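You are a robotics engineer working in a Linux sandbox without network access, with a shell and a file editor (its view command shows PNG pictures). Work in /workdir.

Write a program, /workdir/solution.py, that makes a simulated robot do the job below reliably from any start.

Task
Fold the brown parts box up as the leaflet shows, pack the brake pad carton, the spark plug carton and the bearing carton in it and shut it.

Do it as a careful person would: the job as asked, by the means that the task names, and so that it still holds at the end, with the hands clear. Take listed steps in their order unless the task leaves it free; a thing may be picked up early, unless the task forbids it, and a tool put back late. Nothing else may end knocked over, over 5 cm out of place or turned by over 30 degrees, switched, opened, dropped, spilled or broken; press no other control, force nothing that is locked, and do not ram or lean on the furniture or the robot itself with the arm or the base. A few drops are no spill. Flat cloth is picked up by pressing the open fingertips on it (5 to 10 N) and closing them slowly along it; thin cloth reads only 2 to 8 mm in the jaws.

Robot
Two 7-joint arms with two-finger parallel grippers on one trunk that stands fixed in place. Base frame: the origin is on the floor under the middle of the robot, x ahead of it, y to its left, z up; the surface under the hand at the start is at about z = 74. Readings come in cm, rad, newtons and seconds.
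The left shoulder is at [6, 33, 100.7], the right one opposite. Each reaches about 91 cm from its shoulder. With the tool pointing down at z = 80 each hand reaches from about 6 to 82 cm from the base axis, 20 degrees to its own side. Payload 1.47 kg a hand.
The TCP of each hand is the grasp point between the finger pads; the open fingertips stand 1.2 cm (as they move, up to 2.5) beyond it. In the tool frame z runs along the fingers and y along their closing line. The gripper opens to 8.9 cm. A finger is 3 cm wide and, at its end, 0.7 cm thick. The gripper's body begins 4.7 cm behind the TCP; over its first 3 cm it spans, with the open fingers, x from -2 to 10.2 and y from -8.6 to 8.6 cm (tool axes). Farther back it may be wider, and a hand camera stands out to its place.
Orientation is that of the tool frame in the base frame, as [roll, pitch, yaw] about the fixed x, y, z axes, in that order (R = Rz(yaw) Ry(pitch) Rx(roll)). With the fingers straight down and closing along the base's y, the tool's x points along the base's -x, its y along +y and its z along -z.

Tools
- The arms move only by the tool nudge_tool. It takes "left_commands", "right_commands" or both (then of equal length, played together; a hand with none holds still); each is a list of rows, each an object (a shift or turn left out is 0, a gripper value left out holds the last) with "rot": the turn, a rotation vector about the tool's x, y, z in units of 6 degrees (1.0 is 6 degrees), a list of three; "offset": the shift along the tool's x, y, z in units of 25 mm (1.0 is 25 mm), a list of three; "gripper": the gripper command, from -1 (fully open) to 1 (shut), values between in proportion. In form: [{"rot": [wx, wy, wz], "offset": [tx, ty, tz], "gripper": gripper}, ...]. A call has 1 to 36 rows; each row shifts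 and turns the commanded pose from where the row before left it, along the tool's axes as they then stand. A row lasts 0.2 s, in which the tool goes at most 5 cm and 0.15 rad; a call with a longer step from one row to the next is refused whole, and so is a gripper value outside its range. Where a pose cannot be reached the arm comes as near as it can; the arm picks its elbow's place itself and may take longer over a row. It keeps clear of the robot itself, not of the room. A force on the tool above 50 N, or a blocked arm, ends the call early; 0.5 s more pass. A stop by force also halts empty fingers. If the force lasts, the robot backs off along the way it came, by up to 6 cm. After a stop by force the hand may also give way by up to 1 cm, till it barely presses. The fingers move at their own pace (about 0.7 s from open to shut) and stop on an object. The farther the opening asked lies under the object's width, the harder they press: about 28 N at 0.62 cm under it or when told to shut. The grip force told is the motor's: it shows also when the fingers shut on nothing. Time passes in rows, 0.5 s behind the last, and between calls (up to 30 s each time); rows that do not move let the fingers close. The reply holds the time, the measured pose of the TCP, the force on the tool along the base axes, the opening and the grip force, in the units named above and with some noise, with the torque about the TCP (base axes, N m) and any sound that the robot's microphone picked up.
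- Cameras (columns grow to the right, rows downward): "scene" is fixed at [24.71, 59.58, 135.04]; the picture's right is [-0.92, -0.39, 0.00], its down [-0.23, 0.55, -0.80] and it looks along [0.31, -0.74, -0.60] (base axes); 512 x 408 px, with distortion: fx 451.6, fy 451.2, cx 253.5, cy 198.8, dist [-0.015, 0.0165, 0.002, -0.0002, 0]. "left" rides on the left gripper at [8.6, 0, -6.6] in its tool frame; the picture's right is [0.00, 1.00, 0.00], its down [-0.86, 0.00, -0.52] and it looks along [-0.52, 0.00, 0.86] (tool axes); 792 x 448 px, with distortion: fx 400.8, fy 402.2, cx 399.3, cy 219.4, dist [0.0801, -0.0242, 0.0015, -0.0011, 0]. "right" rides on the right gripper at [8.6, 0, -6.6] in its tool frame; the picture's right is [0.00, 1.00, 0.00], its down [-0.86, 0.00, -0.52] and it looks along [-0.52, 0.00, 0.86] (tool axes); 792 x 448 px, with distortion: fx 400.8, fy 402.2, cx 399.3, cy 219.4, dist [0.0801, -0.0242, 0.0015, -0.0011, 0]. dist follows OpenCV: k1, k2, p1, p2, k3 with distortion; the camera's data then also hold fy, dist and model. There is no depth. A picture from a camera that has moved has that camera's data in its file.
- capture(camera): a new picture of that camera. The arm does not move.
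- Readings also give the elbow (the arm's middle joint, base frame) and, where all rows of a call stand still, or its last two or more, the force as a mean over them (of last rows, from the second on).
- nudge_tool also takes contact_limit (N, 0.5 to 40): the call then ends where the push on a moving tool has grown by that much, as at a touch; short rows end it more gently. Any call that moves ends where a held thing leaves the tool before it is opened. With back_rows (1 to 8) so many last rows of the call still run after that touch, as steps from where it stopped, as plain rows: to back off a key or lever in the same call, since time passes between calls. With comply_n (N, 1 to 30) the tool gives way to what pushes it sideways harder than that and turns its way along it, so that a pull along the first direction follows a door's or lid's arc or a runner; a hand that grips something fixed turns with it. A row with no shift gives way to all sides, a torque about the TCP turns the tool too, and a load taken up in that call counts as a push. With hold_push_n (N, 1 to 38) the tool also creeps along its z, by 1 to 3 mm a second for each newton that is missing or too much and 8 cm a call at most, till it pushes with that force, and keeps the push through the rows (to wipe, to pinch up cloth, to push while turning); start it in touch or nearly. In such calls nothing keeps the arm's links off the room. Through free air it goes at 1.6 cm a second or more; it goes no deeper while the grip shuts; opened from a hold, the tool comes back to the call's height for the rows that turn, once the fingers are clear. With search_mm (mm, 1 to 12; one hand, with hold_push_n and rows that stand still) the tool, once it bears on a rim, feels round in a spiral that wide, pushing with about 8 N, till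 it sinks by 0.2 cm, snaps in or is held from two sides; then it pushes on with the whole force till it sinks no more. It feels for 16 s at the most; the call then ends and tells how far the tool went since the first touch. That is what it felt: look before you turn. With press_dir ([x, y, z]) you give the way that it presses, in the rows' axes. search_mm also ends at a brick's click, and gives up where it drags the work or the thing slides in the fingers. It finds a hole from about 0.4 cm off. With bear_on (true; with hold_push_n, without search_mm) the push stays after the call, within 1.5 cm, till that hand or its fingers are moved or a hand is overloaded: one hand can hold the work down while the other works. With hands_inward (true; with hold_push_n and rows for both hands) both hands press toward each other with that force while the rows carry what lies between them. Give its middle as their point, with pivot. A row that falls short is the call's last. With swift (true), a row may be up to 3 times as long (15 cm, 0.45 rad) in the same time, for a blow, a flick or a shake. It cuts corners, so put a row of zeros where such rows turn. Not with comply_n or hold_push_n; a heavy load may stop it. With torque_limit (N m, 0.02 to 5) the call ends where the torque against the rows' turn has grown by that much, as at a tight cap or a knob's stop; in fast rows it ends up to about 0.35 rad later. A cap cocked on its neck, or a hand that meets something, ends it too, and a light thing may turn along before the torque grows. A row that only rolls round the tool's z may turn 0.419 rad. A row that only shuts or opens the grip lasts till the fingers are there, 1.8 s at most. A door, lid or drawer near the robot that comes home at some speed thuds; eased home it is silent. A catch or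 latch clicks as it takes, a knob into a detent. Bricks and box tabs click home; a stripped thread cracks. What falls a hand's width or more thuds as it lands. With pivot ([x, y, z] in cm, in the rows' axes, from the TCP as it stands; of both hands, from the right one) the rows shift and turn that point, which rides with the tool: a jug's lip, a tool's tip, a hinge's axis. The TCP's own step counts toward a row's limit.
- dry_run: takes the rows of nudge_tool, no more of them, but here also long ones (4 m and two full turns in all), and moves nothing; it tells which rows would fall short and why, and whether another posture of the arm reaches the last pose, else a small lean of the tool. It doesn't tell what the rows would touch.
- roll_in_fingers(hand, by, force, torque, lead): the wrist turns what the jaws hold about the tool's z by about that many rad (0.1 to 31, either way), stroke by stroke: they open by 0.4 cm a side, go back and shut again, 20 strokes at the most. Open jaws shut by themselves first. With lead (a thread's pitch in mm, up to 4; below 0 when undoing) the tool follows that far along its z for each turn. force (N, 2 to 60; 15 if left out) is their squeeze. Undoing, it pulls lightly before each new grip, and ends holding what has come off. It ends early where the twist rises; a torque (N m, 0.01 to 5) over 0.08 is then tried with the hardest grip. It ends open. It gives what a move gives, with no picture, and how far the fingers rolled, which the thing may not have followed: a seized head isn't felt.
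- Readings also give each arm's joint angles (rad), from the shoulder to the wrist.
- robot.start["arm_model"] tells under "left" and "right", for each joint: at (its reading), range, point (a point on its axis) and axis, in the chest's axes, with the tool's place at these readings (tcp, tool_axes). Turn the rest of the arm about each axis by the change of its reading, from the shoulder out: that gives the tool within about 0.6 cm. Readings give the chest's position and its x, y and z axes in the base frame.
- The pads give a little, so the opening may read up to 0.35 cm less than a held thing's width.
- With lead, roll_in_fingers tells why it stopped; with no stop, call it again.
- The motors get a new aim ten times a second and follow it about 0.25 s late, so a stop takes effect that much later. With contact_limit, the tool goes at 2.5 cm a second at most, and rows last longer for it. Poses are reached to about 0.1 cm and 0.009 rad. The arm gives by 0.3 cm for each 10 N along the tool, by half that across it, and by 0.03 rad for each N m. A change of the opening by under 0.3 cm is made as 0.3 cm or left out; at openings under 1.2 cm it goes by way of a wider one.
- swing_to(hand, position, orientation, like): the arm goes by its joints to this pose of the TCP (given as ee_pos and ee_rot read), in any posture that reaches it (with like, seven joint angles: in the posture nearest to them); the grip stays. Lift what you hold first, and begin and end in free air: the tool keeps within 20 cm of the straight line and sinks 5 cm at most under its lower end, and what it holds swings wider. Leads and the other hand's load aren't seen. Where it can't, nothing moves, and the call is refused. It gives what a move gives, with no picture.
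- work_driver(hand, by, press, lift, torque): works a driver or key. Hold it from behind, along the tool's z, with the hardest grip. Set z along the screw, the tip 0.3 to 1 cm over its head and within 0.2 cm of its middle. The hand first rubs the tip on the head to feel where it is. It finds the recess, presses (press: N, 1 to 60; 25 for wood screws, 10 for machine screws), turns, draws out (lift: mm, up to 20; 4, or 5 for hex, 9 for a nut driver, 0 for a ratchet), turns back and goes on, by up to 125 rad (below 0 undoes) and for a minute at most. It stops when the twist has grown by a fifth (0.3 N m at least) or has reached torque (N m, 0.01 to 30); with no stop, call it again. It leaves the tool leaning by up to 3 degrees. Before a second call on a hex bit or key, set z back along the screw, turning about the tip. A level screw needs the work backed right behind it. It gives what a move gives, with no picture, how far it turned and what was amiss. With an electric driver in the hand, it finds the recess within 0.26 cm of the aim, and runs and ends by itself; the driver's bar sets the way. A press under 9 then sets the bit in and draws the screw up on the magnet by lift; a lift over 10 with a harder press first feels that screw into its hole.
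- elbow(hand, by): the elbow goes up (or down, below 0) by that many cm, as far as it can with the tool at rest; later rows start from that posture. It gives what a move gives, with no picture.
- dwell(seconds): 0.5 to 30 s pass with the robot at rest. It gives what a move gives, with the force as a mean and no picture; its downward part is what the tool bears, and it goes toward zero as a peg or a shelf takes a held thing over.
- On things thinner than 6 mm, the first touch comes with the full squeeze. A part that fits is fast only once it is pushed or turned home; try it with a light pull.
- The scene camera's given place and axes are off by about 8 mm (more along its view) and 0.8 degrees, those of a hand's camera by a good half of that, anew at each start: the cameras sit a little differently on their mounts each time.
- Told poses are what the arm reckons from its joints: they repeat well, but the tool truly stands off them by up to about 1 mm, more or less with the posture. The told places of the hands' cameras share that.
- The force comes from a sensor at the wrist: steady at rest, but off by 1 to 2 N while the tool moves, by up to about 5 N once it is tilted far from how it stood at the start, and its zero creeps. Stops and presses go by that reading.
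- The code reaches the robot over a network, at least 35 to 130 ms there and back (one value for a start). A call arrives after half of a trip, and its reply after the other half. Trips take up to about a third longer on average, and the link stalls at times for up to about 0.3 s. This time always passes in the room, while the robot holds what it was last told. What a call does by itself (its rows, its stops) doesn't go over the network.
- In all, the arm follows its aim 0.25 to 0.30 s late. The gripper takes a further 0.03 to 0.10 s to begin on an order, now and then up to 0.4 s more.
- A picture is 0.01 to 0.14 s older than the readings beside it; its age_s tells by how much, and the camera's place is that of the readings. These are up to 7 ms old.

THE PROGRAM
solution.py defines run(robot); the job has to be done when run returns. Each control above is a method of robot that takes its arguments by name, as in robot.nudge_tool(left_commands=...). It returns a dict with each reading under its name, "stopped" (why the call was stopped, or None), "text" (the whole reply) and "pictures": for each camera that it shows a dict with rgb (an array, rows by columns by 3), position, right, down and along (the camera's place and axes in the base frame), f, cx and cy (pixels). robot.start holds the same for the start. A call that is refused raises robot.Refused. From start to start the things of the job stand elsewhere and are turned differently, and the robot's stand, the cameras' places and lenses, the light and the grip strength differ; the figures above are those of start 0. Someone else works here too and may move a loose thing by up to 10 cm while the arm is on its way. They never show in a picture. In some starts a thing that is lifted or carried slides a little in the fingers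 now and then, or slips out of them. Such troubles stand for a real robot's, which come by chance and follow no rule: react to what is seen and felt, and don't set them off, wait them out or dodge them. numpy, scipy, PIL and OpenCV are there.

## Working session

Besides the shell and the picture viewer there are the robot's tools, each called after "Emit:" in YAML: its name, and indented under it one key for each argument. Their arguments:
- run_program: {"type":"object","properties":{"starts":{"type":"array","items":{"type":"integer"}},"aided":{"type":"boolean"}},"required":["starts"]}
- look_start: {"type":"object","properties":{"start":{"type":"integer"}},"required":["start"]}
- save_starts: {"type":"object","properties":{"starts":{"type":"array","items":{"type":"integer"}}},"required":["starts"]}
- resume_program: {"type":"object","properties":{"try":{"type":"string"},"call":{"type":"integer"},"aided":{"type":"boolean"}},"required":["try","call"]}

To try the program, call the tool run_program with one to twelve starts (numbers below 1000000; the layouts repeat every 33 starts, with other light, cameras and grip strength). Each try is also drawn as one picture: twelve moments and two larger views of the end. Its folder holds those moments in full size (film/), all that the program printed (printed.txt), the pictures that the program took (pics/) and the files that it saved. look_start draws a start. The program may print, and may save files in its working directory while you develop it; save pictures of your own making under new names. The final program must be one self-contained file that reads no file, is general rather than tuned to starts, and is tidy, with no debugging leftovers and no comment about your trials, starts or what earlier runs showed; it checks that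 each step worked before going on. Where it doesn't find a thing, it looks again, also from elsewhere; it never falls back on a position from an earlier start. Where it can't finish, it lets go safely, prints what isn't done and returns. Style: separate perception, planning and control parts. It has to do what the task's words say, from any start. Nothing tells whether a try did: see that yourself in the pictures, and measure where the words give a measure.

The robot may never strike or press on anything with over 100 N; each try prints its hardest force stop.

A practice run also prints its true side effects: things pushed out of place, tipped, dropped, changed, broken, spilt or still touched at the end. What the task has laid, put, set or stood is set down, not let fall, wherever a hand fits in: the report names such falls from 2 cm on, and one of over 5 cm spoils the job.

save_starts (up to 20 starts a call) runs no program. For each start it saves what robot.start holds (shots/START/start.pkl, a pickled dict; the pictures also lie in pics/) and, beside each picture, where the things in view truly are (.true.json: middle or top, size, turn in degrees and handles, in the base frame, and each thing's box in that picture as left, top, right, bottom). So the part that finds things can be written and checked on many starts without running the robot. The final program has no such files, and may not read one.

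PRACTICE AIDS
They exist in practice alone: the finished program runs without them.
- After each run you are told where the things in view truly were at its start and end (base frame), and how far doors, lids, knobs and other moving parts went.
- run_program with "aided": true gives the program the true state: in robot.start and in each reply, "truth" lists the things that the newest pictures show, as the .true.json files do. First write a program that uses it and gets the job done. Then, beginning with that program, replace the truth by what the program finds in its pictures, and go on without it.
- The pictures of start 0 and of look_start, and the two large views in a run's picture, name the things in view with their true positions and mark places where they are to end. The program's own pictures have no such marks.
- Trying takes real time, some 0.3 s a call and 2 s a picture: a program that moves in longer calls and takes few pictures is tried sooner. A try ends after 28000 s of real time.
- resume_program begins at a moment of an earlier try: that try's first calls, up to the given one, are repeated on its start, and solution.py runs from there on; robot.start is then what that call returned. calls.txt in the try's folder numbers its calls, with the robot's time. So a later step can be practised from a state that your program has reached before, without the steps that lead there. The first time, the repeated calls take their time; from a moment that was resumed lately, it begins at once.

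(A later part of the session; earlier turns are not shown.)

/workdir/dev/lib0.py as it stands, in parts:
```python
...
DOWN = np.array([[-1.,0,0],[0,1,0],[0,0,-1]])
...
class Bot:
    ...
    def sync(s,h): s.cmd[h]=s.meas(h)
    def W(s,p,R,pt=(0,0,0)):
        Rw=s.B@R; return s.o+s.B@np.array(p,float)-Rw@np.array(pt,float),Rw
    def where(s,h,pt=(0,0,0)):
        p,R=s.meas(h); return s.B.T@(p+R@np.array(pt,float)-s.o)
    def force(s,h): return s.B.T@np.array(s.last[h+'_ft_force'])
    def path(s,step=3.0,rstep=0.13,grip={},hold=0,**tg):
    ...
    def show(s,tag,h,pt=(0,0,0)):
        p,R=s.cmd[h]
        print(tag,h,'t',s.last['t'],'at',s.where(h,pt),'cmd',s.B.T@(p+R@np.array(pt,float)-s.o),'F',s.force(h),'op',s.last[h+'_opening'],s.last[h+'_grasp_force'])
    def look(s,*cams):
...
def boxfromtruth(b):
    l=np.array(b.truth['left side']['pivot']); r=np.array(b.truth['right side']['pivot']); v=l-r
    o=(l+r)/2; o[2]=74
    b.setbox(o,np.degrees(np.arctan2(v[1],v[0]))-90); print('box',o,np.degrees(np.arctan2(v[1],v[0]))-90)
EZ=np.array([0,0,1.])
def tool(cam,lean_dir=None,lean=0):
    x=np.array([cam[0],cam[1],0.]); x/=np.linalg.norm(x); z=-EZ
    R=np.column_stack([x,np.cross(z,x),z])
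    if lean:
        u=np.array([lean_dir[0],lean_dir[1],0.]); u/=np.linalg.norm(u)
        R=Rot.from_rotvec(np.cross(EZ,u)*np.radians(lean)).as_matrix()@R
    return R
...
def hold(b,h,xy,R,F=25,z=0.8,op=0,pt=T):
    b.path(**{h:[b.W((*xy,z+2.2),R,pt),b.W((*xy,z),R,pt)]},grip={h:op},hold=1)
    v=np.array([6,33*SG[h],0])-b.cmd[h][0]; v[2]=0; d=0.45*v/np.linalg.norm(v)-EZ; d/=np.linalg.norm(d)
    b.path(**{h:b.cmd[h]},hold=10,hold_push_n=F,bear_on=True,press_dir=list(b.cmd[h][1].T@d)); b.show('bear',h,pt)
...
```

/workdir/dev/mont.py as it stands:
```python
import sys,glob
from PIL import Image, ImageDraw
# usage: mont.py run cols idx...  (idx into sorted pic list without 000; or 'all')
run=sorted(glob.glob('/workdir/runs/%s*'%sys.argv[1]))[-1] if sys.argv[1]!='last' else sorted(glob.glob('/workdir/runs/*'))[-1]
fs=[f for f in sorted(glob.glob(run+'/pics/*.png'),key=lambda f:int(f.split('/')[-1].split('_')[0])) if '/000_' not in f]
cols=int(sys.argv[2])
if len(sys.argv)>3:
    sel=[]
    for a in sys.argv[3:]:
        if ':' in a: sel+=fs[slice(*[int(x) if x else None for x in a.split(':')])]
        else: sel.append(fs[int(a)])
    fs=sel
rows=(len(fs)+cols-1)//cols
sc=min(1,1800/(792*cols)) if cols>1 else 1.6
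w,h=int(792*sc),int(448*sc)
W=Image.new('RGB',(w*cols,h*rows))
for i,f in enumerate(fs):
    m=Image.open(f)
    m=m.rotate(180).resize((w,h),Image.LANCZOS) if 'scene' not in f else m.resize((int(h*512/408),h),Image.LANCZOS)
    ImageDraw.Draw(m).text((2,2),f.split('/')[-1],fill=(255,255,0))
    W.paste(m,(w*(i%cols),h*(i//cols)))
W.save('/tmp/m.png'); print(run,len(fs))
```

View /workdir/shots/12/pics/000_scene.png

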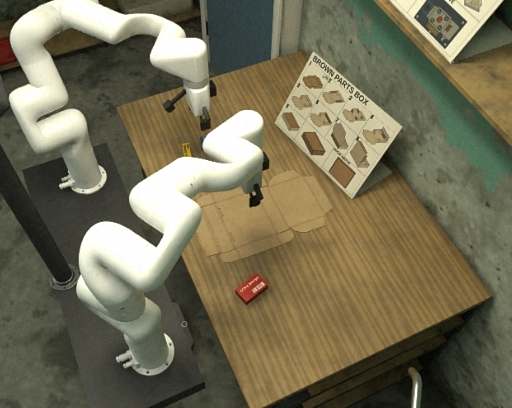

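```bash
cd /workdir; cat > dev/e.py <<'EOF'
def lift2(b,h,hinge,u,L,cam,fn=10,lean2=40,dbg=True):
    u=np.array([*u,0.]); hinge=np.array([*hinge,0.])
    R=tool(cam,u,4); P=(0,4.44*np.sign(R[:,1]@u),1.19)
    at=lambda r,z,l=4: b.W(hinge+u*r+EZ*z,tool(cam,u,l),P)
    b.path(**{h:[at(L+0.8,4),at(L+0.8,0.55)]},grip={h:8.89},hold=2); f0=b.force(h)
    b.path(**{h:at(L+0.6,-0.12)},step=0.12,hold=2); b.show('down',h,P)
    z0=b.where(h,P)[2]-0.05
    r=L-0.5
    for k in range(3):
        b.path(**{h:at(r,z0)},step=0.2,hold=2); b.show('edge',h,P)
        f=(b.force(h)-f0)@u
        if f>fn-1.2: break
        r-=(fn-f)/13
    b.path(**{h:at(r-0.1,z0+1.0)},step=0.25,hold=2); b.show('up',h,P)
    if dbg: b.look(h)
    b.path(**{h:at(r-0.2,z0+0.9,lean2)},rstep=0.1,hold=2); b.show('lean',h,P)
    if dbg: b.look(h)
    return at,P
def run(robot):
    b=Bot(robot); boxfromtruth(b)
    h='right'; o='left'; s=-1; u=np.array([0,s,0.])
    RH=tool((-1,0),-u,22)
    b.path(**{o:b.W((2,-s*3,6),RH,T),h:b.W((-1,s*10,8),DOWN)},grip={o:0,h:8.89})
    hold(b,o,(2,-s*3),RH,26)
    at,P=lift2(b,h,(-1,s*9.15),(0,s),4.35,(-1,0))
    b.path(right=at(2.2,1.3,40),step=0.4,hold=2); b.show('in',h,P); b.look(h)
    arc=lambda a,r=3.0: at(r*np.cos(np.radians(a)),0.14+r*np.sin(np.radians(a)),40)
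    b.path(right=arc(5,4.5),step=1,hold=4); f0=b.force(h); b.look(h)
    a0=20
    for a1,wait in ((60,0),(88,0),(88,10),(105,0),(120,0)):
        b.path(right=[arc(a) for a in np.linspace(a0,a1-10,6)],step=0.5,hold=4); print('   dF-10',b.force(h)-f0)
        b.path(right=[arc(a) for a in np.linspace(a1-10,a1,3)],step=0.5,hold=4); b.show('arc %d'%a1,'right',P); print('   dF',b.force(h)-f0)
        if wait: robot.dwell(seconds=wait); b.path(right=b.cmd[h],hold=4);  print('   dF waited',b.force(h)-f0)
        b.look('right')
        b.path(right=[arc(a) for a in np.linspace(a1,a1-10,3)],step=0.5,hold=4); print('   dF back 10',b.force(h)-f0)
        b.path(right=[arc(a) for a in np.linspace(a1-10,a1-48,4)],step=1); a0=a1-48
        b.look('right')
    robot.dwell(seconds=20); b.look('right','left')
EOF
cat dev/lib0.py dev/e.py > solution.py
```

```text
(no output)
```

Emit:
run_program:
  starts: [12]
  aided: true

```text
start 12: the program ran to its end; ended at 104 s after 50 calls; force stops 0; side effects: kitbox is still touched; picture: runs/009_start12/film.png
truly, at the start (base frame, cm): brown parts box middle [48.0, -3.3, 74.1], turned -92.0 degrees; brake pad carton middle [39.2, -27.3, 75.3], turned -164.0 degrees; brown parts box inside top [48.2, -3.3, 74.3], turned -92.0 degrees; spark plug carton middle [40.3, 28.3, 75.2], turned -103.0 degrees; bearing carton middle [48.7, 30.6, 75.0], turned -104.0 degrees; brown parts box right side middle [47.6, -14.6, 74.1], turned to 0.0 degrees (shut 90.0, open 0.0); brown parts box left side middle [48.5, 8.0, 74.1], turned to 0.0 degrees (shut 90.0, open 0.0); brown parts box left front ear middle [39.0, 8.4, 74.1], turned to -0.0 degrees (shut 90.0, open 0.0); brown parts box right front ear middle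 [38.0, -14.2, 74.1], turned to -0.0 degrees (shut 90.0, open 0.0); brown parts box front wall middle [38.7, -2.9, 74.1], turned to -0.0 degrees (shut 90.0, open 0.0); brown parts box wall top middle [36.2, -2.8, 74.1], turned to -0.0 degrees (shut 90.0, open 0.0); brown parts box right back ear middle [56.8, -15.0, 74.1], turned to 0.0 degrees (shut 90.0, open 0.0); brown parts box left back ear middle [57.8, 7.6, 74.1], turned to 0.0 degrees (shut 90.0, open 0.0); brown parts box inner wall middle [33.8, -2.7, 74.1], turned to 0.0 degrees (shut 90.0, open 0.0); brown parts box back wall middle [57.3, -3.7, 74.1], turned to -0.0 degrees (shut 90.0, open 0.0); brown parts box right lid wing middle [66.0, -14.4, 74.1], turned to 0.0 degrees (shut 90.0, open 0.0)
truly, at the end (base frame, cm): brown parts box middle [48.1, -3.0, 74.1], turned -92.0 degrees; brake pad carton middle [39.2, -27.3, 75.3], turned -164.0 degrees; brown parts box inside top [48.3, -3.0, 74.3], turned -92.0 degrees; spark plug carton middle [40.3, 28.3, 75.2], turned -103.0 degrees; bearing carton middle [48.7, 30.6, 75.0], turned -104.0 degrees; brown parts box right side middle [47.7, -14.3, 74.2], turned to 2.1 degrees (shut 90.0, open 0.0); brown parts box left side middle [48.6, 8.3, 74.2], turned to 0.1 degrees (shut 90.0, open 0.0); brown parts box back wall middle [57.5, -3.4, 74.1], turned to 0.1 degrees (shut 90.0, open 0.0); brown parts box left back ear middle [57.8, 7.9, 74.2], turned to 0.2 degrees (shut 90.0, open 0.0); brown parts box right front ear middle [38.2, -13.9, 74.2], turned to -0.0 degrees (shut 90.0, open 0.0); brown parts box front wall middle [38.8, -2.6, 74.2], turned to 0.0 degrees (shut 90.0, open 0.0); brown parts box right back ear middle [57.0, -14.6, 74.2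], turned to 0.1 degrees (shut 90.0, open 0.0); brown parts box left front ear middle [39.0, 8.7, 74.2], turned to -0.0 degrees (shut 90.0, open 0.0); brown parts box wall top middle [36.3, -2.6, 74.2], turned to -0.0 degrees (shut 90.0, open 0.0); brown parts box inner wall middle [33.9, -2.5, 74.2], turned to -0.0 degrees (shut 90.0, open 0.0); brown parts box lid middle [66.2, -3.7, 74.2], turned to -0.1 degrees (shut 90.0, open 0.0)
truly, parts that move: brown parts box right side turns from 90 (shut) to 0 (open) degrees: 0 at the start, 0 to 17.1 on the way, 2.1 at the end; brown parts box left side turns from 90 (shut) to 0 (open) degrees: 0 at the start, 0 to 0.1 on the way, 0.1 at the end; brown parts box left front ear turns from 90 (shut) to 0 (open) degrees: -0 at the start, -0 to -0 on the way, -0 at the end; brown parts box right front ear turns from 90 (shut) to 0 (open) degrees: -0 at the start, -0 to -0 on the way, -0 at the end; brown parts box front wall turns from 90 (shut) to 0 (open) degrees: -0 at the start, -0 to -0 on the way, 0 at the end; brown parts box wall top turns from 90 (shut) to 0 (open) degrees: -0 at the start, -0 to -0 on the way, -0 at the end; brown parts box right back ear turns from 90 (shut) to 0 (open) degrees: 0 at the start, 0 to 0.1 on the way, 0.1 at the end; brown parts box left back ear turns from 90 (shut) to 0 (open) degrees: 0 at the start, 0 to 0.2 on the way, 0.2 at the end
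88 0.1
edge right t 13.1 at [ -1.06 -13.34   0.06] cmd [ -1.   -13.    -0.01] F [-0.06 -5.41  1.3 ] op 8.88 0.1
edge right t 14.5 at [ -1.07 -13.32   0.05] cmd [ -1.   -12.65  -0.01] F [ -0.74 -10.44   3.2 ] op 8.92 0.0
up right t 16.6 at [ -1.08 -13.21   0.86] cmd [ -1.   -12.55   0.99] F [ 0.91 -9.37 -1.4 ] op 8.92 0.5
   look {'BOX': ([48.0, -3.3, 74.1], -93.0, 0), 'right side': 10.5}
lean right t 19.2 at [ -1.03 -13.08   1.03] cmd [ -1.   -12.45   0.89] F [-2.9  -9.14 -1.1 ] op 8.92 0.7
   look {'BOX': ([48.0, -3.2, 74.1], -93.0, 0), 'right side': 10.3}
in right t 21.1 at [ -0.82 -12.61   1.5 ] cmd [ -1.   -11.35   1.3 ] F [ -3.66 -19.28   1.7 ] op 8.92 0.0
   look {'BOX': ([48.2, -2.9, 74.1], -92.0, 0), 'right side': 17.1}
   look {'BOX': ([48.2, -2.9, 74.1], -92.0, 0), 'right side': 2.4}
   dF-10 [ 0.01 -0.3  -0.4 ]
arc 60 right t 28.7 at [ -1.05 -10.72   2.78] cmd [ -1.   -10.65   2.74] F [0.3  0.11 0.3 ] op 8.88 0.1
   dF [ 0.1 -0.1  0. ]
   look {'BOX': ([48.2, -2.9, 74.1], -92.0, 0), 'right side': 2.4}
   dF back 10 [-0.2  -0.01  0.  ]
   look {'BOX': ([48.2, -2.9, 74.1], -92.0, 0), 'right side': 2.1}
   dF-10 [-0.09 -0.3  -0.2 ]
arc 88 right t 38.4 at [-1.02 -9.3   3.18] cmd [-1.   -9.25  3.14] F [ 0.  -0.1  0.2] op 8.88 0.0
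   dF [-0.19 -0.31 -0.1 ]
   look {'BOX': ([48.2, -2.9, 74.1], -92.0, 0), 'right side': 2.1}
   dF back 10 [-0.3  -0.11 -0.2 ]
   look {'BOX': ([48.2, -2.9, 74.1], -92.0, 0), 'right side': 2.1}
   dF-10 [ 0.02 -0.4   0.1 ]
arc 88 right t 47.1 at [-1.05 -9.32  3.2 ] cmd [-1.   -9.25  3.14] F [ 0.5  -0.08  0.3 ] op 8.88 0.1
   dF [ 0.31 -0.29  0.  ]
   dF waited [ 0.21 -0.29 -0.1 ]
   look {'BOX': ([48.1, -2.9, 74.1], -92.0, 0), 'right side': 2.1}
   dF back 10 [-0.1  0.1  0.1]
   look {'BOX': ([48.1, -2.9, 74.1], -92.0, 0), 'right side': 2.1}
   dF-10 [-0.1 -0.   0. ]
arc 105 right t 69.0 at [-1.05 -8.4   3.14] cmd [-1.   -8.37  3.04] F [ 0.31 -0.19  0.3 ] op 8.88 0.1
   dF [ 0.12 -0.4   0.  ]
   look {'BOX': ([48.1, -3.0, 74.1], -92.0, 0), 'right side': 2.1}
   dF back 10 [ 0.  -0.1 -0.1]
   look {'BOX': ([48.1, -3.0, 74.1], -92.0, 0), 'right side': 2.1}
   dF-10 [-0.1 -0.1 -0.3]
arc 120 right t 78.7 at [-1.02 -7.73  2.82] cmd [-1.   -7.65  2.74] F [0.29 0.31 0.2 ] op 8.88 0.0
   dF [ 0.1  0.1 -0.1]
   look {'BOX': ([48.1, -3.0, 74.1], -92.0, 0), 'right side': 2.1}
   dF back 10 [0.1 0.  0. ]
   look {'BOX': ([48.1, -3.0, 74.1], -92.0, 0), 'right side': 2.1}
   look {'BOX': ([48.1, -3.0, 74.1], -92.0, 0), 'right side': 2.1}
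```

```bash
cd /workdir; cat > dev/e.py <<'EOF'
def ang(b,h,name):
    b.look(h); return b.truth[name]['now']
def stroke1(b,h,hinge,u,L,cam,fn=10,top=32,lean1=-8,step=0.3):
    u=np.array([*u,0.]); hinge=np.array([*hinge,0.])
    R=tool(cam,u,4); P=(0,4.44*np.sign(R[:,1]@u),1.19)
    at=lambda r,z,l=4: b.W(hinge+u*r+EZ*z,tool(cam,u,l),P)
    b.path(**{h:[at(L+0.8,4),at(L+0.8,0.55)]},grip={h:8.89},hold=2); f0=b.force(h)
    b.path(**{h:at(L+0.6,-0.12)},step=0.12,hold=2); b.show('down',h,P)
    z0=b.where(h,P)[2]-0.05
    r=L-0.6
    for k in range(3):
        b.path(**{h:at(r,z0)},step=0.2,hold=2); b.show('edge',h,P)
        f=(b.force(h)-f0)@u
        if f>fn-1.2: break
        r-=(fn-f)/13
    re=(b.where(h,P)-hinge)@u; over=re-r
    def pt(a):
        l=np.interp(a,[0,8,top],[4,4,lean1]); a=np.radians(a)
        return at(re*np.cos(a)-over*np.cos(a),z0+re*np.sin(a)-over*0.45*np.sin(a),l)
    b.path(**{h:[pt(a) for a in np.linspace(0,top,int(np.radians(top)*L/step)+1)[1:]]},hold=2); b.show('top',h,P); b.look(h)
    p=b.where(h,P)-hinge
    b.path(**{h:at(L+1.0,p[2]-0.6,4)},step=0.4); b.look(h)
    return at,P
def run(robot):
    b=Bot(robot); boxfromtruth(b)
    h='right'; o='left'; s=-1; u=np.array([0,s,0.])
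    RH=tool((-1,0),-u,22)
    b.path(**{o:b.W((2,-s*4,6),RH,T),h:b.W((-1,s*10,8),DOWN)},grip={o:0,h:8.89})
    hold(b,o,(2,-s*4),RH,26)
    at,P=stroke1(b,h,(-1,s*9.15),(0,s),4.35,(-1,0))
    b.path(right=[at(5.2,1.5,25),at(5.2,0.35,25)],step=0.5,hold=2); b.show('low',h,P); f0=b.force(h)
    b.path(right=at(3.9,0.35,25),step=0.3,hold=2); b.show('in',h,P); b.look(h)
    b.path(right=at(3.2,0.9,40),step=0.3,hold=2); b.show('in',h,P); b.look(h)
    b.path(right=at(2.2,1.7,40),step=0.3,hold=2); b.show('in',h,P); b.look(h)
    arc=lambda a,r=3.0: at(r*np.cos(np.radians(a)),0.14+r*np.sin(np.radians(a)),40)
    b.path(right=arc(5,4.5),step=1,hold=4); f0=b.force(h)
    if ang(b,h,'right side')<10: return
    a0=20
    for a1,wait in ((60,0),(88,0),(88,10),(105,0),(120,0)):
        b.path(right=[arc(a) for a in np.linspace(a0,a1-10,6)],step=0.5,hold=4); print('   dF-10',b.force(h)-f0)
        b.path(right=[arc(a) for a in np.linspace(a1-10,a1,3)],step=0.5,hold=4); b.show('arc %d'%a1,'right',P); print('   dF',b.force(h)-f0)
        if wait: robot.dwell(seconds=wait); b.path(right=b.cmd[h],hold=4);  print('   dF waited',b.force(h)-f0)
        b.look('right')
        b.path(right=[arc(a) for a in np.linspace(a1,a1-10,3)],step=0.5,hold=4); print('   dF back 10',b.force(h)-f0)
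        b.path(right=[arc(a) for a in np.linspace(a1-10,a1-48,4)],step=1); a0=a1-48
        b.look('right')
    robot.dwell(seconds=20); b.look('right','left')
EOF
cat dev/lib0.py dev/e.py > solution.py
```

```text
(no output)
```

Emit:
run_program:
  starts: [12]
  aided: true

```text
start 12: the program ran to its end; ended at 31 s after 20 calls; force stops 0; side effects: kitbox is still touched; picture: runs/010_start12/film.png
truly, at the start (base frame, cm): brown parts box middle [48.0, -3.3, 74.1], turned -92.0 degrees; brake pad carton middle [39.2, -27.3, 75.3], turned -164.0 degrees; brown parts box inside top [48.2, -3.3, 74.3], turned -92.0 degrees; spark plug carton middle [40.3, 28.3, 75.2], turned -103.0 degrees; bearing carton middle [48.7, 30.6, 75.0], turned -104.0 degrees; brown parts box right side middle [47.6, -14.6, 74.1], turned to 0.0 degrees (shut 90.0, open 0.0); brown parts box left side middle [48.5, 8.0, 74.1], turned to 0.0 degrees (shut 90.0, open 0.0); brown parts box left front ear middle [39.0, 8.4, 74.1], turned to -0.0 degrees (shut 90.0, open 0.0); brown parts box right front ear middle [38.0, -14.2, 74.1], turned to -0.0 degrees (shut 90.0, open 0.0); brown parts box front wall middle [38.7, -2.9, 74.1], turned to -0.0 degrees (shut 90.0, open 0.0); brown parts box wall top middle [36.2, -2.8, 74.1], turned to -0.0 degrees (shut 90.0, open 0.0); brown parts box right back ear middle [56.8, -15.0, 74.1], turned to 0.0 degrees (shut 90.0, open 0.0); brown parts box left back ear middle [57.8, 7.6, 74.1], turned to 0.0 degrees (shut 90.0, open 0.0); brown parts box inner wall middle [33.8, -2.7, 74.1], turned to 0.0 degrees (shut 90.0, open 0.0); brown parts box back wall middle [57.3, -3.7, 74.1], turned to -0.0 degrees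 (shut 90.0, open 0.0); brown parts box right lid wing middle [66.0, -14.4, 74.1], turned to 0.0 degrees (shut 90.0, open 0.0)
truly, at the end (base frame, cm): brown parts box middle [48.0, -3.3, 74.1], turned -93.0 degrees; brake pad carton middle [39.2, -27.3, 75.3], turned -164.0 degrees; brown parts box inside top [48.2, -3.3, 74.3], turned -93.0 degrees; spark plug carton middle [40.3, 28.3, 75.2], turned -103.0 degrees; bearing carton middle [48.7, 30.6, 75.0], turned -104.0 degrees; brown parts box right side middle [47.5, -14.6, 74.2], turned to 0.9 degrees (shut 90.0, open 0.0); brown parts box left side middle [48.5, 8.0, 74.1], turned to 0.1 degrees (shut 90.0, open 0.0); brown parts box back wall middle [57.3, -3.7, 74.1], turned to 0.1 degrees (shut 90.0, open 0.0); brown parts box right front ear middle [38.0, -14.1, 74.2], turned to -0.0 degrees (shut 90.0, open 0.0); brown parts box left back ear middle [57.8, 7.6, 74.2], turned to 0.1 degrees (shut 90.0, open 0.0); brown parts box right back ear middle [56.7, -15.0, 74.2], turned to 0.1 degrees (shut 90.0, open 0.0); brown parts box front wall middle [38.7, -2.8, 74.2], turned to 0.0 degrees (shut 90.0, open 0.0); brown parts box left front ear middle [39.0, 8.4, 74.2], turned to 0.0 degrees (shut 90.0, open 0.0); brown parts box wall top middle [36.2, -2.7, 74.2], turned to -0.0 degrees (shut 90.0, open 0.0); brown parts box inner wall middle [33.8, -2.6, 74.2], turned to -0.0 degrees (shut 90.0, open 0.0); brown parts box lid middle [66.1, -4.1, 74.2], turned to -0.0 degrees (shut 90.0, open 0.0)
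truly, parts that move: brown parts box right side turns from 90 (shut) to 0 (open) degrees: 0 at the start, 0 to 0.9 on the way, 0.9 at the end; brown parts box left side turns from 90 (shut) to 0 (open) degrees: 0 at the start, 0 to 0.1 on the way, 0.1 at the end; brown parts box left front ear turns from 90 (shut) to 0 (open) degrees: -0 at the start, -0 to -0 on the way, 0 at the end; brown parts box right front ear turns from 90 (shut) to 0 (open) degrees: -0 at the start, -0 to -0 on the way, -0 at the end; brown parts box front wall turns from 90 (shut) to 0 (open) degrees: -0 at the start, -0 to -0 on the way, 0 at the end; brown parts box wall top turns from 90 (shut) to 0 (open) degrees: -0 at the start, -0 to -0 on the way, -0 at the end; brown parts box right back ear turns from 90 (shut) to 0 (open) degrees: 0 at the start, 0 to 0.1 on the way, 0.1 at the end; brown parts box left back ear turns from 90 (shut) to 0 (open) degrees: 0 at the start, 0 to 0.1 on the way, 0.1 at the end
box [48.   -3.35 74.  ] -2.503139779584899
bear left t 6.8 at [1.88 4.01 0.35] cmd [1.88 4.01 0.35] F [ 1.   -0.06 27.8 ] op 0.0 21.1
down right t 10.7 at [ -1.03 -14.15   0.07] cmd [ -1.   -14.1   -0.12] F [-0.97 -0.74  2.8 ] op 8.88 0.2
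edge right t 13.2 at [ -1.07 -13.36   0.05] cmd [ -1.   -12.9    0.02] F [-0.69 -7.14  2.1 ] op 8.92 0.6
edge right t 14.7 at [ -1.07 -13.35   0.05] cmd [ -1.   -12.68   0.02] F [ -0.94 -10.55   3.2 ] op 8.92 0.4
top right t 17.4 at [ -0.98 -12.19   2.16] cmd [ -1.   -12.14   2.08] F [-0.19 -0.21  0.1 ] op 8.88 0.1
   look {'BOX': ([48.0, -3.3, 74.1], -93.0, 0), 'right side': 0.9}
   look {'BOX': ([48.0, -3.3, 74.1], -93.0, 0), 'right side': 0.9}
low right t 22.4 at [ -1.03 -14.4    0.45] cmd [ -1.   -14.35   0.35] F [-0.   0.1  0.3] op 8.88 0.1
in right t 24.5 at [ -1.   -13.08   0.47] cmd [ -1.   -13.05   0.35] F [0.4  0.12 1.2 ] op 8.88 0.3
   look {'BOX': ([48.0, -3.3, 74.1], -93.0, 0)}
in right t 26.7 at [ -1.03 -12.32   1.  ] cmd [ -1.   -12.35   0.9 ] F [0.1 0.1 0.4] op 8.88 0.0
   look {'BOX': ([48.0, -3.3, 74.1], -93.0, 0), 'right side': 0.9}
in right t 28.9 at [ -1.05 -11.3    1.77] cmd [ -1.   -11.35   1.7 ] F [0.4  0.02 0.3 ] op 8.88 0.0
   look {'BOX': ([48.0, -3.3, 74.1], -93.0, 0), 'right side': 0.9}
   look {'BOX': ([48.0, -3.3, 74.1], -93.0, 0), 'right side': 0.9}
```

```bash
cd /workdir; cat > dev/e.py <<'EOF'
def ang(b,h,name):
    b.look(h); return b.truth[name]['now']
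def tilted(u,fw,phi,lean):
    R=tool(fw,-np.array(fw),phi)
    return Rot.from_rotvec(np.cross(EZ,u)*np.radians(lean)).as_matrix()@R
def trial(b,h,hinge,u,L,fw,phi,lean,fn,top):
    print('TRIAL',phi,lean,fn,top)
    u=np.array([*u,0.]); hinge=np.array([*hinge,0.])
    R=tilted(u,fw,phi,lean); P=(-1.43 if phi else 0,4.44*np.sign(R[:,1]@u),1.19)
    at=lambda r,z: b.W(hinge+u*r+EZ*z,R,P)
    b.path(**{h:[at(L+0.7,2),at(L+0.7,0.45)]},grip={h:8.89},hold=3); b.sync(h); f0=b.force(h)
    z=0.05
    for k in range(8):
        b.path(**{h:at(L+0.7,z)},step=0.12,hold=2)
        f=(b.force(h)-f0)[2]
        if f>1.0: break
        z-=0.1
    b.show('down',h,P)
    z0=z+f/28
    r=L-0.1
    for k in range(4):
        b.path(**{h:at(r,z0)},step=0.2,hold=2); b.show('edge',h,P)
        f=(b.force(h)-f0)@u
        if f>fn-0.7: break
        r-=(fn-f)/14
    re=(b.where(h,P)-hinge)@u; over=re-r
    def pt(a):
        a=np.radians(a)
        return at(re*np.cos(a)-over*np.cos(a),z0+re*np.sin(a)-over*0.45*np.sin(a))
    b.path(**{h:[pt(a) for a in np.linspace(0,top,int(np.radians(top)*L/0.25)+1)[1:]]},hold=2); b.show('top',h,P); print('   dF',b.force(h)-f0); b.look(h)
    p=b.where(h,P)-hinge
    b.path(**{h:at(L+1.0,p[2]-0.3)},step=0.5)
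def run(robot):
    b=Bot(robot); boxfromtruth(b)
    h='right'; o='left'; s=-1; u=np.array([0,s,0.])
    RH=tool((-1,0),-u,22)
    b.path(**{o:b.W((2,-s*4,6),RH,T),h:b.W((-1,s*12,12),tool((0,1)))},grip={o:0,h:8.89})
    b.path(**{h:b.W((-1,s*10,8),tool((1,0)))})
    hold(b,o,(2,-s*4),RH,26)
    for phi,lean,fn,top in ((0,3,4,12),(20,3,4,12),(35,3,4,12),(50,3,4,12),(62,3,4,12),(50,3,7,12),(50,3,7,35)):
        trial(b,h,(0,s*9.15),(0,s),4.35,(1,0),phi,lean,fn,top)
    b.look(h,'scene')
EOF
cat dev/lib0.py dev/e.py > solution.py
```

```text
(no output)
```

Emit:
run_program:
  starts: [12]
  aided: true

```text
start 12: the program ran to its end; ended at 102 s after 66 calls; force stops 0; side effects: kitbox is still touched; picture: runs/011_start12/film.png
truly, at the start (base frame, cm): brown parts box middle [48.0, -3.3, 74.1], turned -92.0 degrees; brake pad carton middle [39.2, -27.3, 75.3], turned -164.0 degrees; brown parts box inside top [48.2, -3.3, 74.3], turned -92.0 degrees; spark plug carton middle [40.3, 28.3, 75.2], turned -103.0 degrees; bearing carton middle [48.7, 30.6, 75.0], turned -104.0 degrees; brown parts box right side middle [47.6, -14.6, 74.1], turned to 0.0 degrees (shut 90.0, open 0.0); brown parts box left side middle [48.5, 8.0, 74.1], turned to 0.0 degrees (shut 90.0, open 0.0); brown parts box left front ear middle [39.0, 8.4, 74.1], turned to -0.0 degrees (shut 90.0, open 0.0); brown parts box right front ear middle [38.0, -14.2, 74.1], turned to -0.0 degrees (shut 90.0, open 0.0); brown parts box front wall middle [38.7, -2.9, 74.1], turned to -0.0 degrees (shut 90.0, open 0.0); brown parts box wall top middle [36.2, -2.8, 74.1], turned to -0.0 degrees (shut 90.0, open 0.0); brown parts box right back ear middle [56.8,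 -15.0, 74.1], turned to 0.0 degrees (shut 90.0, open 0.0); brown parts box left back ear middle [57.8, 7.6, 74.1], turned to 0.0 degrees (shut 90.0, open 0.0); brown parts box inner wall middle [33.8, -2.7, 74.1], turned to 0.0 degrees (shut 90.0, open 0.0); brown parts box back wall middle [57.3, -3.7, 74.1], turned to -0.0 degrees (shut 90.0, open 0.0); brown parts box right lid wing middle [66.0, -14.4, 74.1], turned to 0.0 degrees (shut 90.0, open 0.0)
truly, at the end (base frame, cm): brown parts box middle [48.0, -3.3, 74.1], turned -92.0 degrees; brake pad carton middle [39.2, -27.3, 75.3], turned -164.0 degrees; brown parts box inside top [48.2, -3.3, 74.3], turned -92.0 degrees; spark plug carton middle [40.3, 28.3, 75.2], turned -103.0 degrees; bearing carton middle [48.7, 30.6, 75.0], turned -104.0 degrees; brown parts box right side middle [47.5, -14.6, 74.1], turned to 0.0 degrees (shut 90.0, open 0.0); brown parts box left side middle [48.5, 8.1, 74.2], turned to 0.1 degrees (shut 90.0, open 0.0); brown parts box back wall middle [57.3, -3.7, 74.1], turned to 0.1 degrees (shut 90.0, open 0.0); brown parts box left back ear middle [57.7, 7.6, 74.2], turned to 0.1 degrees (shut 90.0, open 0.0); brown parts box right back ear middle [56.8, -14.9, 74.2], turned to 0.1 degrees (shut 90.0, open 0.0); brown parts box right front ear middle [38.0, -14.1, 74.2], turned to -0.0 degrees (shut 90.0, open 0.0); brown parts box front wall middle [38.7, -2.8, 74.2], turned to 0.0 degrees (shut 90.0, open 0.0); brown parts box left front ear middle [39.0, 8.5, 74.2], turned to 0.0 degrees (shut 90.0, open 0.0); brown parts box wall top middle [36.2, -2.7, 74.2], turned to -0.0 degrees (shut 90.0, open 0.0); brown parts box inner wall middle [33.8, -2.6, 74.2], turned to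 -0.0 degrees (shut 90.0, open 0.0); brown parts box lid middle [66.1, -4.0, 74.2], turned to -0.1 degrees (shut 90.0, open 0.0)
truly, parts that move: brown parts box right side turns from 90 (shut) to 0 (open) degrees: 0 at the start, 0 to 9.1 on the way, 0 at the end; brown parts box left side turns from 90 (shut) to 0 (open) degrees: 0 at the start, 0 to 0.1 on the way, 0.1 at the end; brown parts box left front ear turns from 90 (shut) to 0 (open) degrees: -0 at the start, -0 to -0 on the way, 0 at the end; brown parts box right front ear turns from 90 (shut) to 0 (open) degrees: -0 at the start, -0 to -0 on the way, -0 at the end; brown parts box front wall turns from 90 (shut) to 0 (open) degrees: -0 at the start, -0 to -0 on the way, 0 at the end; brown parts box wall top turns from 90 (shut) to 0 (open) degrees: -0 at the start, -0 to -0 on the way, -0 at the end; brown parts box right back ear turns from 90 (shut) to 0 (open) degrees: 0 at the start, 0 to 0.1 on the way, 0.1 at the end; brown parts box left back ear turns from 90 (shut) to 0 (open) degrees: 0 at the start, 0 to 0.1 on the way, 0.1 at the end
 0.09 -13.46   0.11] cmd [  0.   -13.4    0.03] F [-1.67 -0.67 -0.9 ] op 8.88 0.1
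edge right t 56.3 at [  0.09 -13.32   0.08] cmd [  0.   -13.17   0.03] F [-1.21 -2.05  0.5 ] op 8.88 0.4
edge right t 57.6 at [  0.1  -13.32   0.09] cmd [ -0.   -13.04   0.03] F [-0.46 -3.22 -1.5 ] op 8.88 0.2
top right t 59.2 at [  0.02 -13.27   0.76] cmd [  0.   -12.96   0.87] F [-0.53 -3.83 -4.1 ] op 8.88 0.1
   dF [ 0.67 -3.97 -2.3 ]
   look {'BOX': ([48.0, -3.3, 74.1], -92.0, 0), 'right side': 7.8}
TRIAL 62 3 4 12
down right t 64.8 at [ -0.04 -14.21   0.11] cmd [  0.   -14.2    0.05] F [-1.41  0.14 -0.8 ] op 8.88 0.0
edge right t 66.8 at [ -0.03 -13.38   0.15] cmd [  0.  -13.4   0.1] F [-1.81  0.12 -2.4 ] op 8.88 0.0
edge right t 68.3 at [ -0.05 -13.31   0.11] cmd [  0.   -13.11   0.1 ] F [-1.29 -2.66 -2.7 ] op 8.88 0.2
edge right t 69.5 at [ -0.03 -13.31   0.11] cmd [ -0.   -13.03   0.1 ] F [-1.74 -3.68 -2.5 ] op 8.88 0.5
top right t 71.2 at [ -0.04 -12.88   0.91] cmd [  0.   -12.94   0.94] F [-1.6  -0.07 -2.  ] op 8.88 0.0
   dF [ 0.21 -0.19  0.3 ]
   look {'BOX': ([48.0, -3.3, 74.1], -92.0, 0)}
TRIAL 50 3 7 12
down right t 77.8 at [  0.   -14.24   0.09] cmd [  0.   -14.2   -0.05] F [-0.83  0.66  0.7 ] op 8.88 0.0
edge right t 79.9 at [ -0.03 -13.38   0.13] cmd [  0.   -13.4    0.04] F [-1.41  0.24 -1.9 ] op 8.88 0.1
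edge right t 81.6 at [ -0.01 -13.32   0.13] cmd [ -0.   -12.91   0.04] F [-1.65 -3.38 -1.9 ] op 8.88 0.0
edge right t 83.1 at [ -0.01 -13.31   0.12] cmd [  0.   -12.67   0.04] F [-1.85 -5.69 -1.8 ] op 8.88 0.2
edge right t 84.3 at [ -0.01 -13.3    0.11] cmd [ -0.   -12.6    0.04] F [-2.7  -6.92 -1.7 ] op 8.88 0.1
top right t 86.0 at [ -0.03 -13.23   0.79] cmd [ -0.   -12.53   0.84] F [-0.39 -7.12 -3.8 ] op 8.88 0.3
   dF [ 1.23 -7.45 -1.9 ]
   look {'BOX': ([48.0, -3.3, 74.1], -92.0, 0), 'right side': 9.1}
TRIAL 50 3 7 35
down right t 91.4 at [  0.05 -14.2    0.12] cmd [  0.   -14.2    0.05] F [-0.73  0.77  0.9 ] op 8.88 0.0
edge right t 93.5 at [  0.05 -13.41   0.15] cmd [  0.   -13.4    0.15] F [-1.22  0.45 -2.3 ] op 8.88 0.1
edge right t 95.1 at [  0.06 -13.28   0.17] cmd [  0.   -12.91   0.15] F [-1.54 -3.67 -2.4 ] op 8.88 0.1
edge right t 96.4 at [  0.06 -13.27   0.17] cmd [ -0.   -12.72   0.15] F [-1.43 -6.17 -2.1 ] op 8.88 0.1
top right t 99.5 at [  0.02 -12.06   2.36] cmd [ -0.   -12.08   2.37] F [-1.41  0.24 -2.2 ] op 8.88 0.1
   dF [ 0.12 -0.4  -0.2 ]
   look {'BOX': ([48.0, -3.3, 74.1], -92.0, 0)}
   look {'BOX': ([48.0, -3.3, 74.1], -92.0, 0)}
```

```bash
cd /workdir; head -36 runs/011_start12/printed.txt | cut -c1-150; python3 dev/mont.py last 3
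```

```text
box [48.   -3.35 74.  ] -2.503139779584899
bear left t 10.8 at [1.85 3.99 0.34] cmd [1.85 3.99 0.34] F [ 1.75 -1.02 26.5 ] op 0.0 21.9
TRIAL 0 3 4 12
down right t 14.3 at [  0.04 -14.18   0.07] cmd [  0.   -14.2    0.05] F [0.39 0.32 1.2 ] op 8.88 0.1
edge right t 16.4 at [ -0.03 -13.4    0.06] cmd [  0.  -13.4   0.1] F [0.  0.  0.2] op 8.88 0.1
edge right t 17.9 at [ -0.02 -13.36   0.07] cmd [  0.   -13.09   0.1 ] F [-1.81 -4.48  1.2 ] op 8.88 0.0
top right t 19.5 at [ -0.  -13.    0.9] cmd [ -0.   -13.01   0.95] F [ 0.11 -0.2   0.  ] op 8.88 0.0
   dF [0.3  0.11 0.1 ]
   look {'BOX': ([48.0, -3.3, 74.1], -92.0, 0)}
TRIAL 20 3 4 12
down right t 26.3 at [  0.01 -14.13   0.05] cmd [  0.   -14.2   -0.05] F [-0.79 -0.13  3.2 ] op 8.88 0.3
edge right t 28.4 at [ -0.02 -13.39   0.06] cmd [  0.   -13.4    0.08] F [-0.6  -0.03 -0.3 ] op 8.88 0.0
edge right t 29.9 at [ -0.02 -13.34   0.07] cmd [ -0.   -13.14   0.08] F [-1.98 -2.69  0.1 ] op 8.88 0.1
edge right t 31.1 at [  0.   -13.36   0.07] cmd [  0.   -13.06   0.08] F [-1.21 -4.46  0.6 ] op 8.88 0.3
top right t 32.8 at [ -0.02 -13.27   0.78] cmd [  0.   -12.97   0.93] F [-0.33 -3.82 -2.7 ] op 8.88 0.6
   dF [ 0.48 -4.08 -2.2 ]
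   look {'BOX': ([48.0, -3.3, 74.1], -92.0, 0), 'right side': 7.9}
TRIAL 35 3 4 12
down right t 39.5 at [  0.01 -14.21   0.09] cmd [  0.   -14.2   -0.05] F [-0.42  0.38  1.1 ] op 8.88 0.1
edge right t 41.5 at [  0.03 -13.4    0.09] cmd [  0.   -13.4    0.04] F [-1.11  0.15 -1.7 ] op 8.88 0.1
edge right t 43.0 at [  0.02 -13.35   0.1 ] cmd [ -0.   -13.12   0.04] F [-2.19 -2.5  -1.3 ] op 8.88 0.3
edge right t 44.2 at [  0.05 -13.32   0.1 ] cmd [ -0.   -13.03   0.04] F [-1.63 -3.97 -1.2 ] op 8.88 0.1
top right t 45.9 at [  0.05 -12.97   0.93] cmd [ -0.   -12.95   0.88] F [-1.01  0.26 -1.5 ] op 8.88 0.1
   dF [ 0.2   0.01 -0.1 ]
   look {'BOX': ([48.0, -3.3, 74.1], -92.0, 0)}
TRIAL 50 3 4 12
down right t 52.8 at [  0.   -14.21   0.12] cmd [  0.   -14.2   -0.05] F [-0.53  0.68  0.4 ] op 8.88 0.1
edge right t 54.8 at [  0.09 -13.46   0.11] cmd [  0.   -13.4    0.03] F [-1.67 -0.67 -0.9 ] op 8.88 0.1
edge right t 56.3 at [  0.09 -13.32   0.08] cmd [  0.   -13.17   0.03] F [-1.21 -2.05  0.5 ] op 8.88 0.4
edge right t 57.6 at [  0.1  -13.32   0.09] cmd [ -0.   -13.04   0.03] F [-0.46 -3.22 -1.5 ] op 8.88 0.2
top right t 59.2 at [  0.02 -13.27   0.76] cmd [  0.   -12.96   0.87] F [-0.53 -3.83 -4.1 ] op 8.88 0.1
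   dF [ 0.67 -3.97 -2.3 ]
   look {'BOX': ([48.0, -3.3, 74.1], -92.0, 0), 'right side': 7.8}
TRIAL 62 3 4 12
down right t 64.8 at [ -0.04 -14.21   0.11] cmd [  0.   -14.2    0.05] F [-1.41  0.14 -0.8 ] op 8.88 0.0
edge right t 66.8 at [ -0.03 -13.38   0.15] cmd [  0.  -13.4   0.1] F [-1.81  0.12 -2.4 ] op 8.88 0.0
/workdir/runs/011_start12 9
```

View /tmp/m.png

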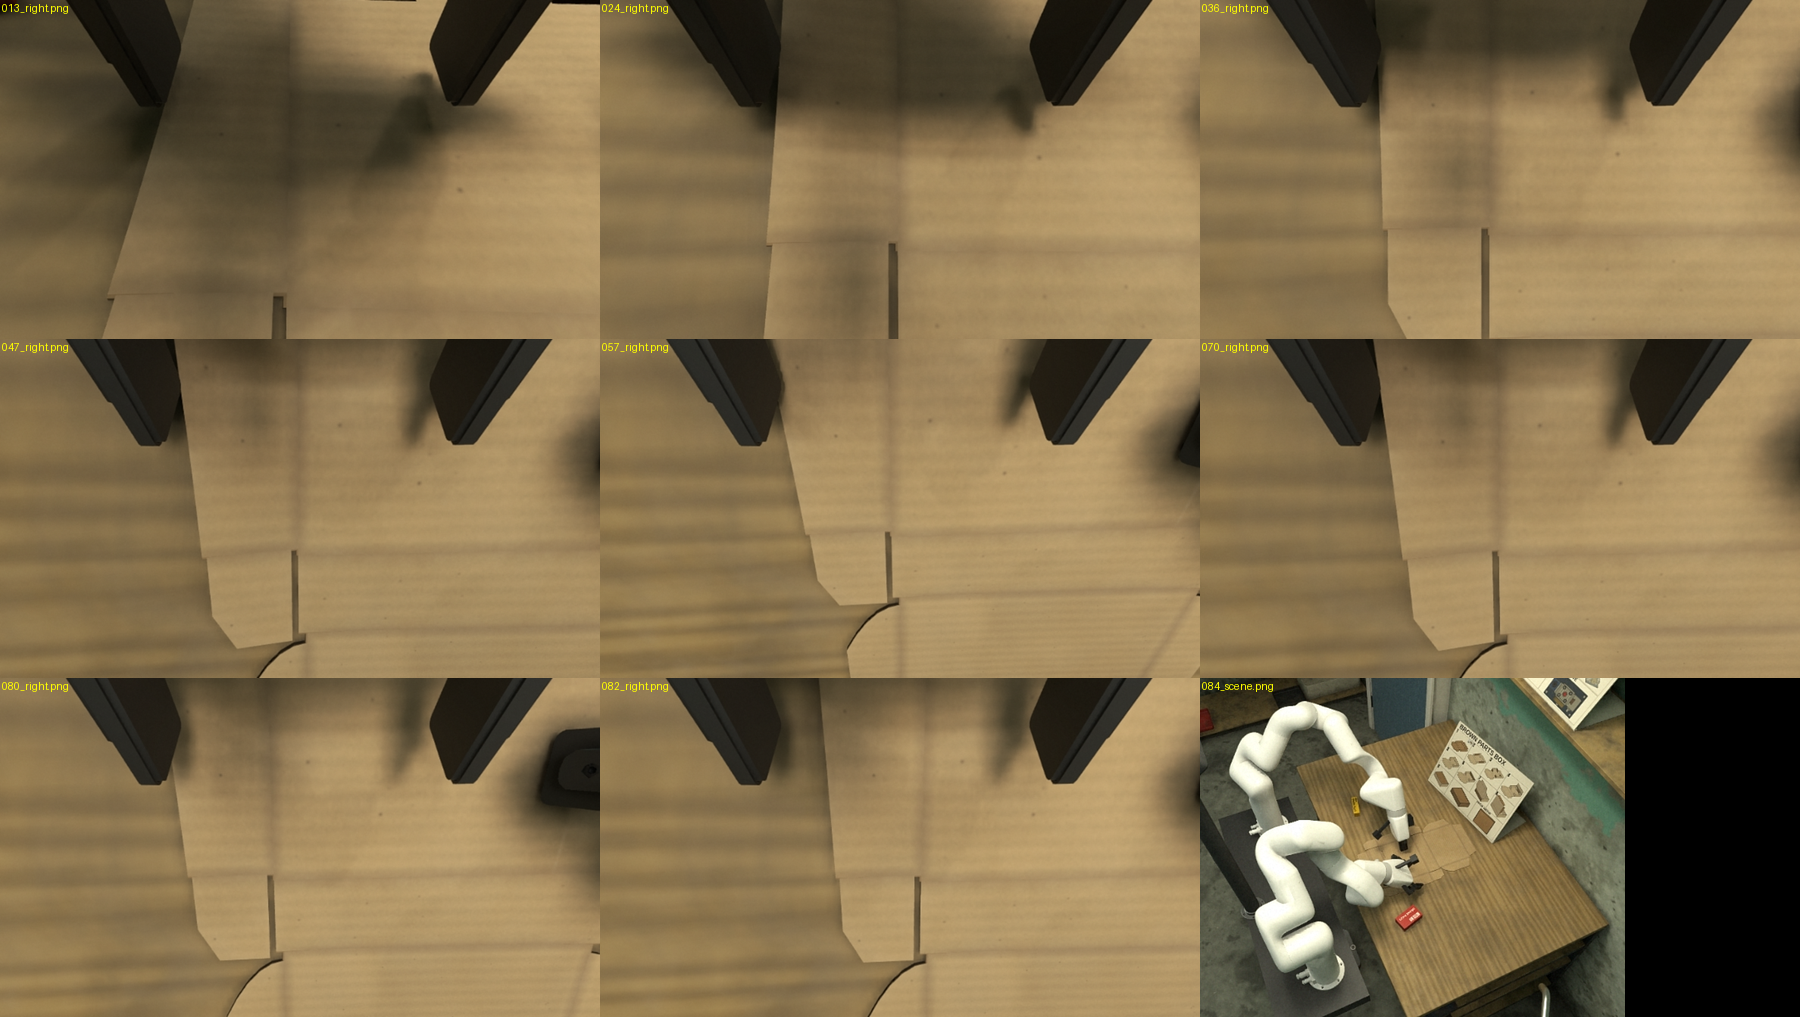

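```bash
cd /workdir; python3 - <<'EOF'
s=open('dev/e.py').read()
s=s[:s.index('def run(robot)')]
s=s.replace("z0=z+f/28","z0=z+f/28-0.08").replace("r=L-0.1\n","r=L-0.8\n").replace("over*0.45*np.sin(a)","over*0.5*np.sin(a)")
s+='''
def run(robot):
    b=Bot(robot); boxfromtruth(b)
    h='right'; o='left'; s=-1; u=np.array([0,s,0.])
    RH=tool((-1,0),-u,22)
    b.path(**{o:b.W((2,-s*4,6),RH,T),h:b.W((-1,s*12,12),tool((0,1)))},grip={o:0,h:8.89})
    b.path(**{h:b.W((-1,s*10,8),tool((1,0)))})
    hold(b,o,(2,-s*4),RH,38)
    for phi,lean,fn,top in ((0,3,15,32),(20,3,15,32),(20,3,19,32)):
        trial(b,h,(0,s*9.15),(0,s),4.35,(1,0),phi,lean,fn,top)
        if ang(b,h,'right side')>6: break
    else: return
    hinge=np.array([0,s*9.15,0]); cam=(1,0); P=(0,4.44*np.sign(tool(cam)[:,1]@u),1.19)
    at=lambda r,z,l=4: b.W(hinge+u*r+EZ*z,tool(cam,u,l),P)
    b.path(right=[at(5.2,1.5,25),at(5.2,0.35,25)],step=0.5,hold=2); b.show('low',h,P); f0=b.force(h)
    b.path(right=at(3.7,0.35,25),step=0.3,hold=2); b.show('in',h,P); b.look(h)
    b.path(right=at(3.0,1.0,40),step=0.3,hold=2); b.show('in',h,P); b.look(h)
    b.path(right=at(2.2,1.8,40),step=0.3,hold=2); b.show('in',h,P); b.look(h)
    arc=lambda a,r=3.0: at(r*np.cos(np.radians(a)),0.14+r*np.sin(np.radians(a)),40)
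    b.path(right=arc(8,4.5),step=1,hold=4); f0=b.force(h)
    if ang(b,h,'right side')<10: return
    a0=20
    for a1,wait in ((60,0),(88,0),(88,10),(105,0),(120,0)):
        b.path(right=[arc(a) for a in np.linspace(a0,a1-10,6)],step=0.5,hold=4); print('   dF-10',b.force(h)-f0)
        b.path(right=[arc(a) for a in np.linspace(a1-10,a1,3)],step=0.5,hold=4); b.show('arc %d'%a1,'right',P); print('   dF',b.force(h)-f0)
        if wait: robot.dwell(seconds=wait); b.path(right=b.cmd[h],hold=4);  print('   dF waited',b.force(h)-f0)
        b.look('right')
        b.path(right=[arc(a) for a in np.linspace(a1,a1-48,5)],step=1); a0=a1-48
        b.look('right')
    robot.dwell(seconds=20); b.look('right','left')
'''
open('dev/e.py','w').write(s)
EOF
cat dev/lib0.py dev/e.py > solution.py
```

```text
(no output)
```

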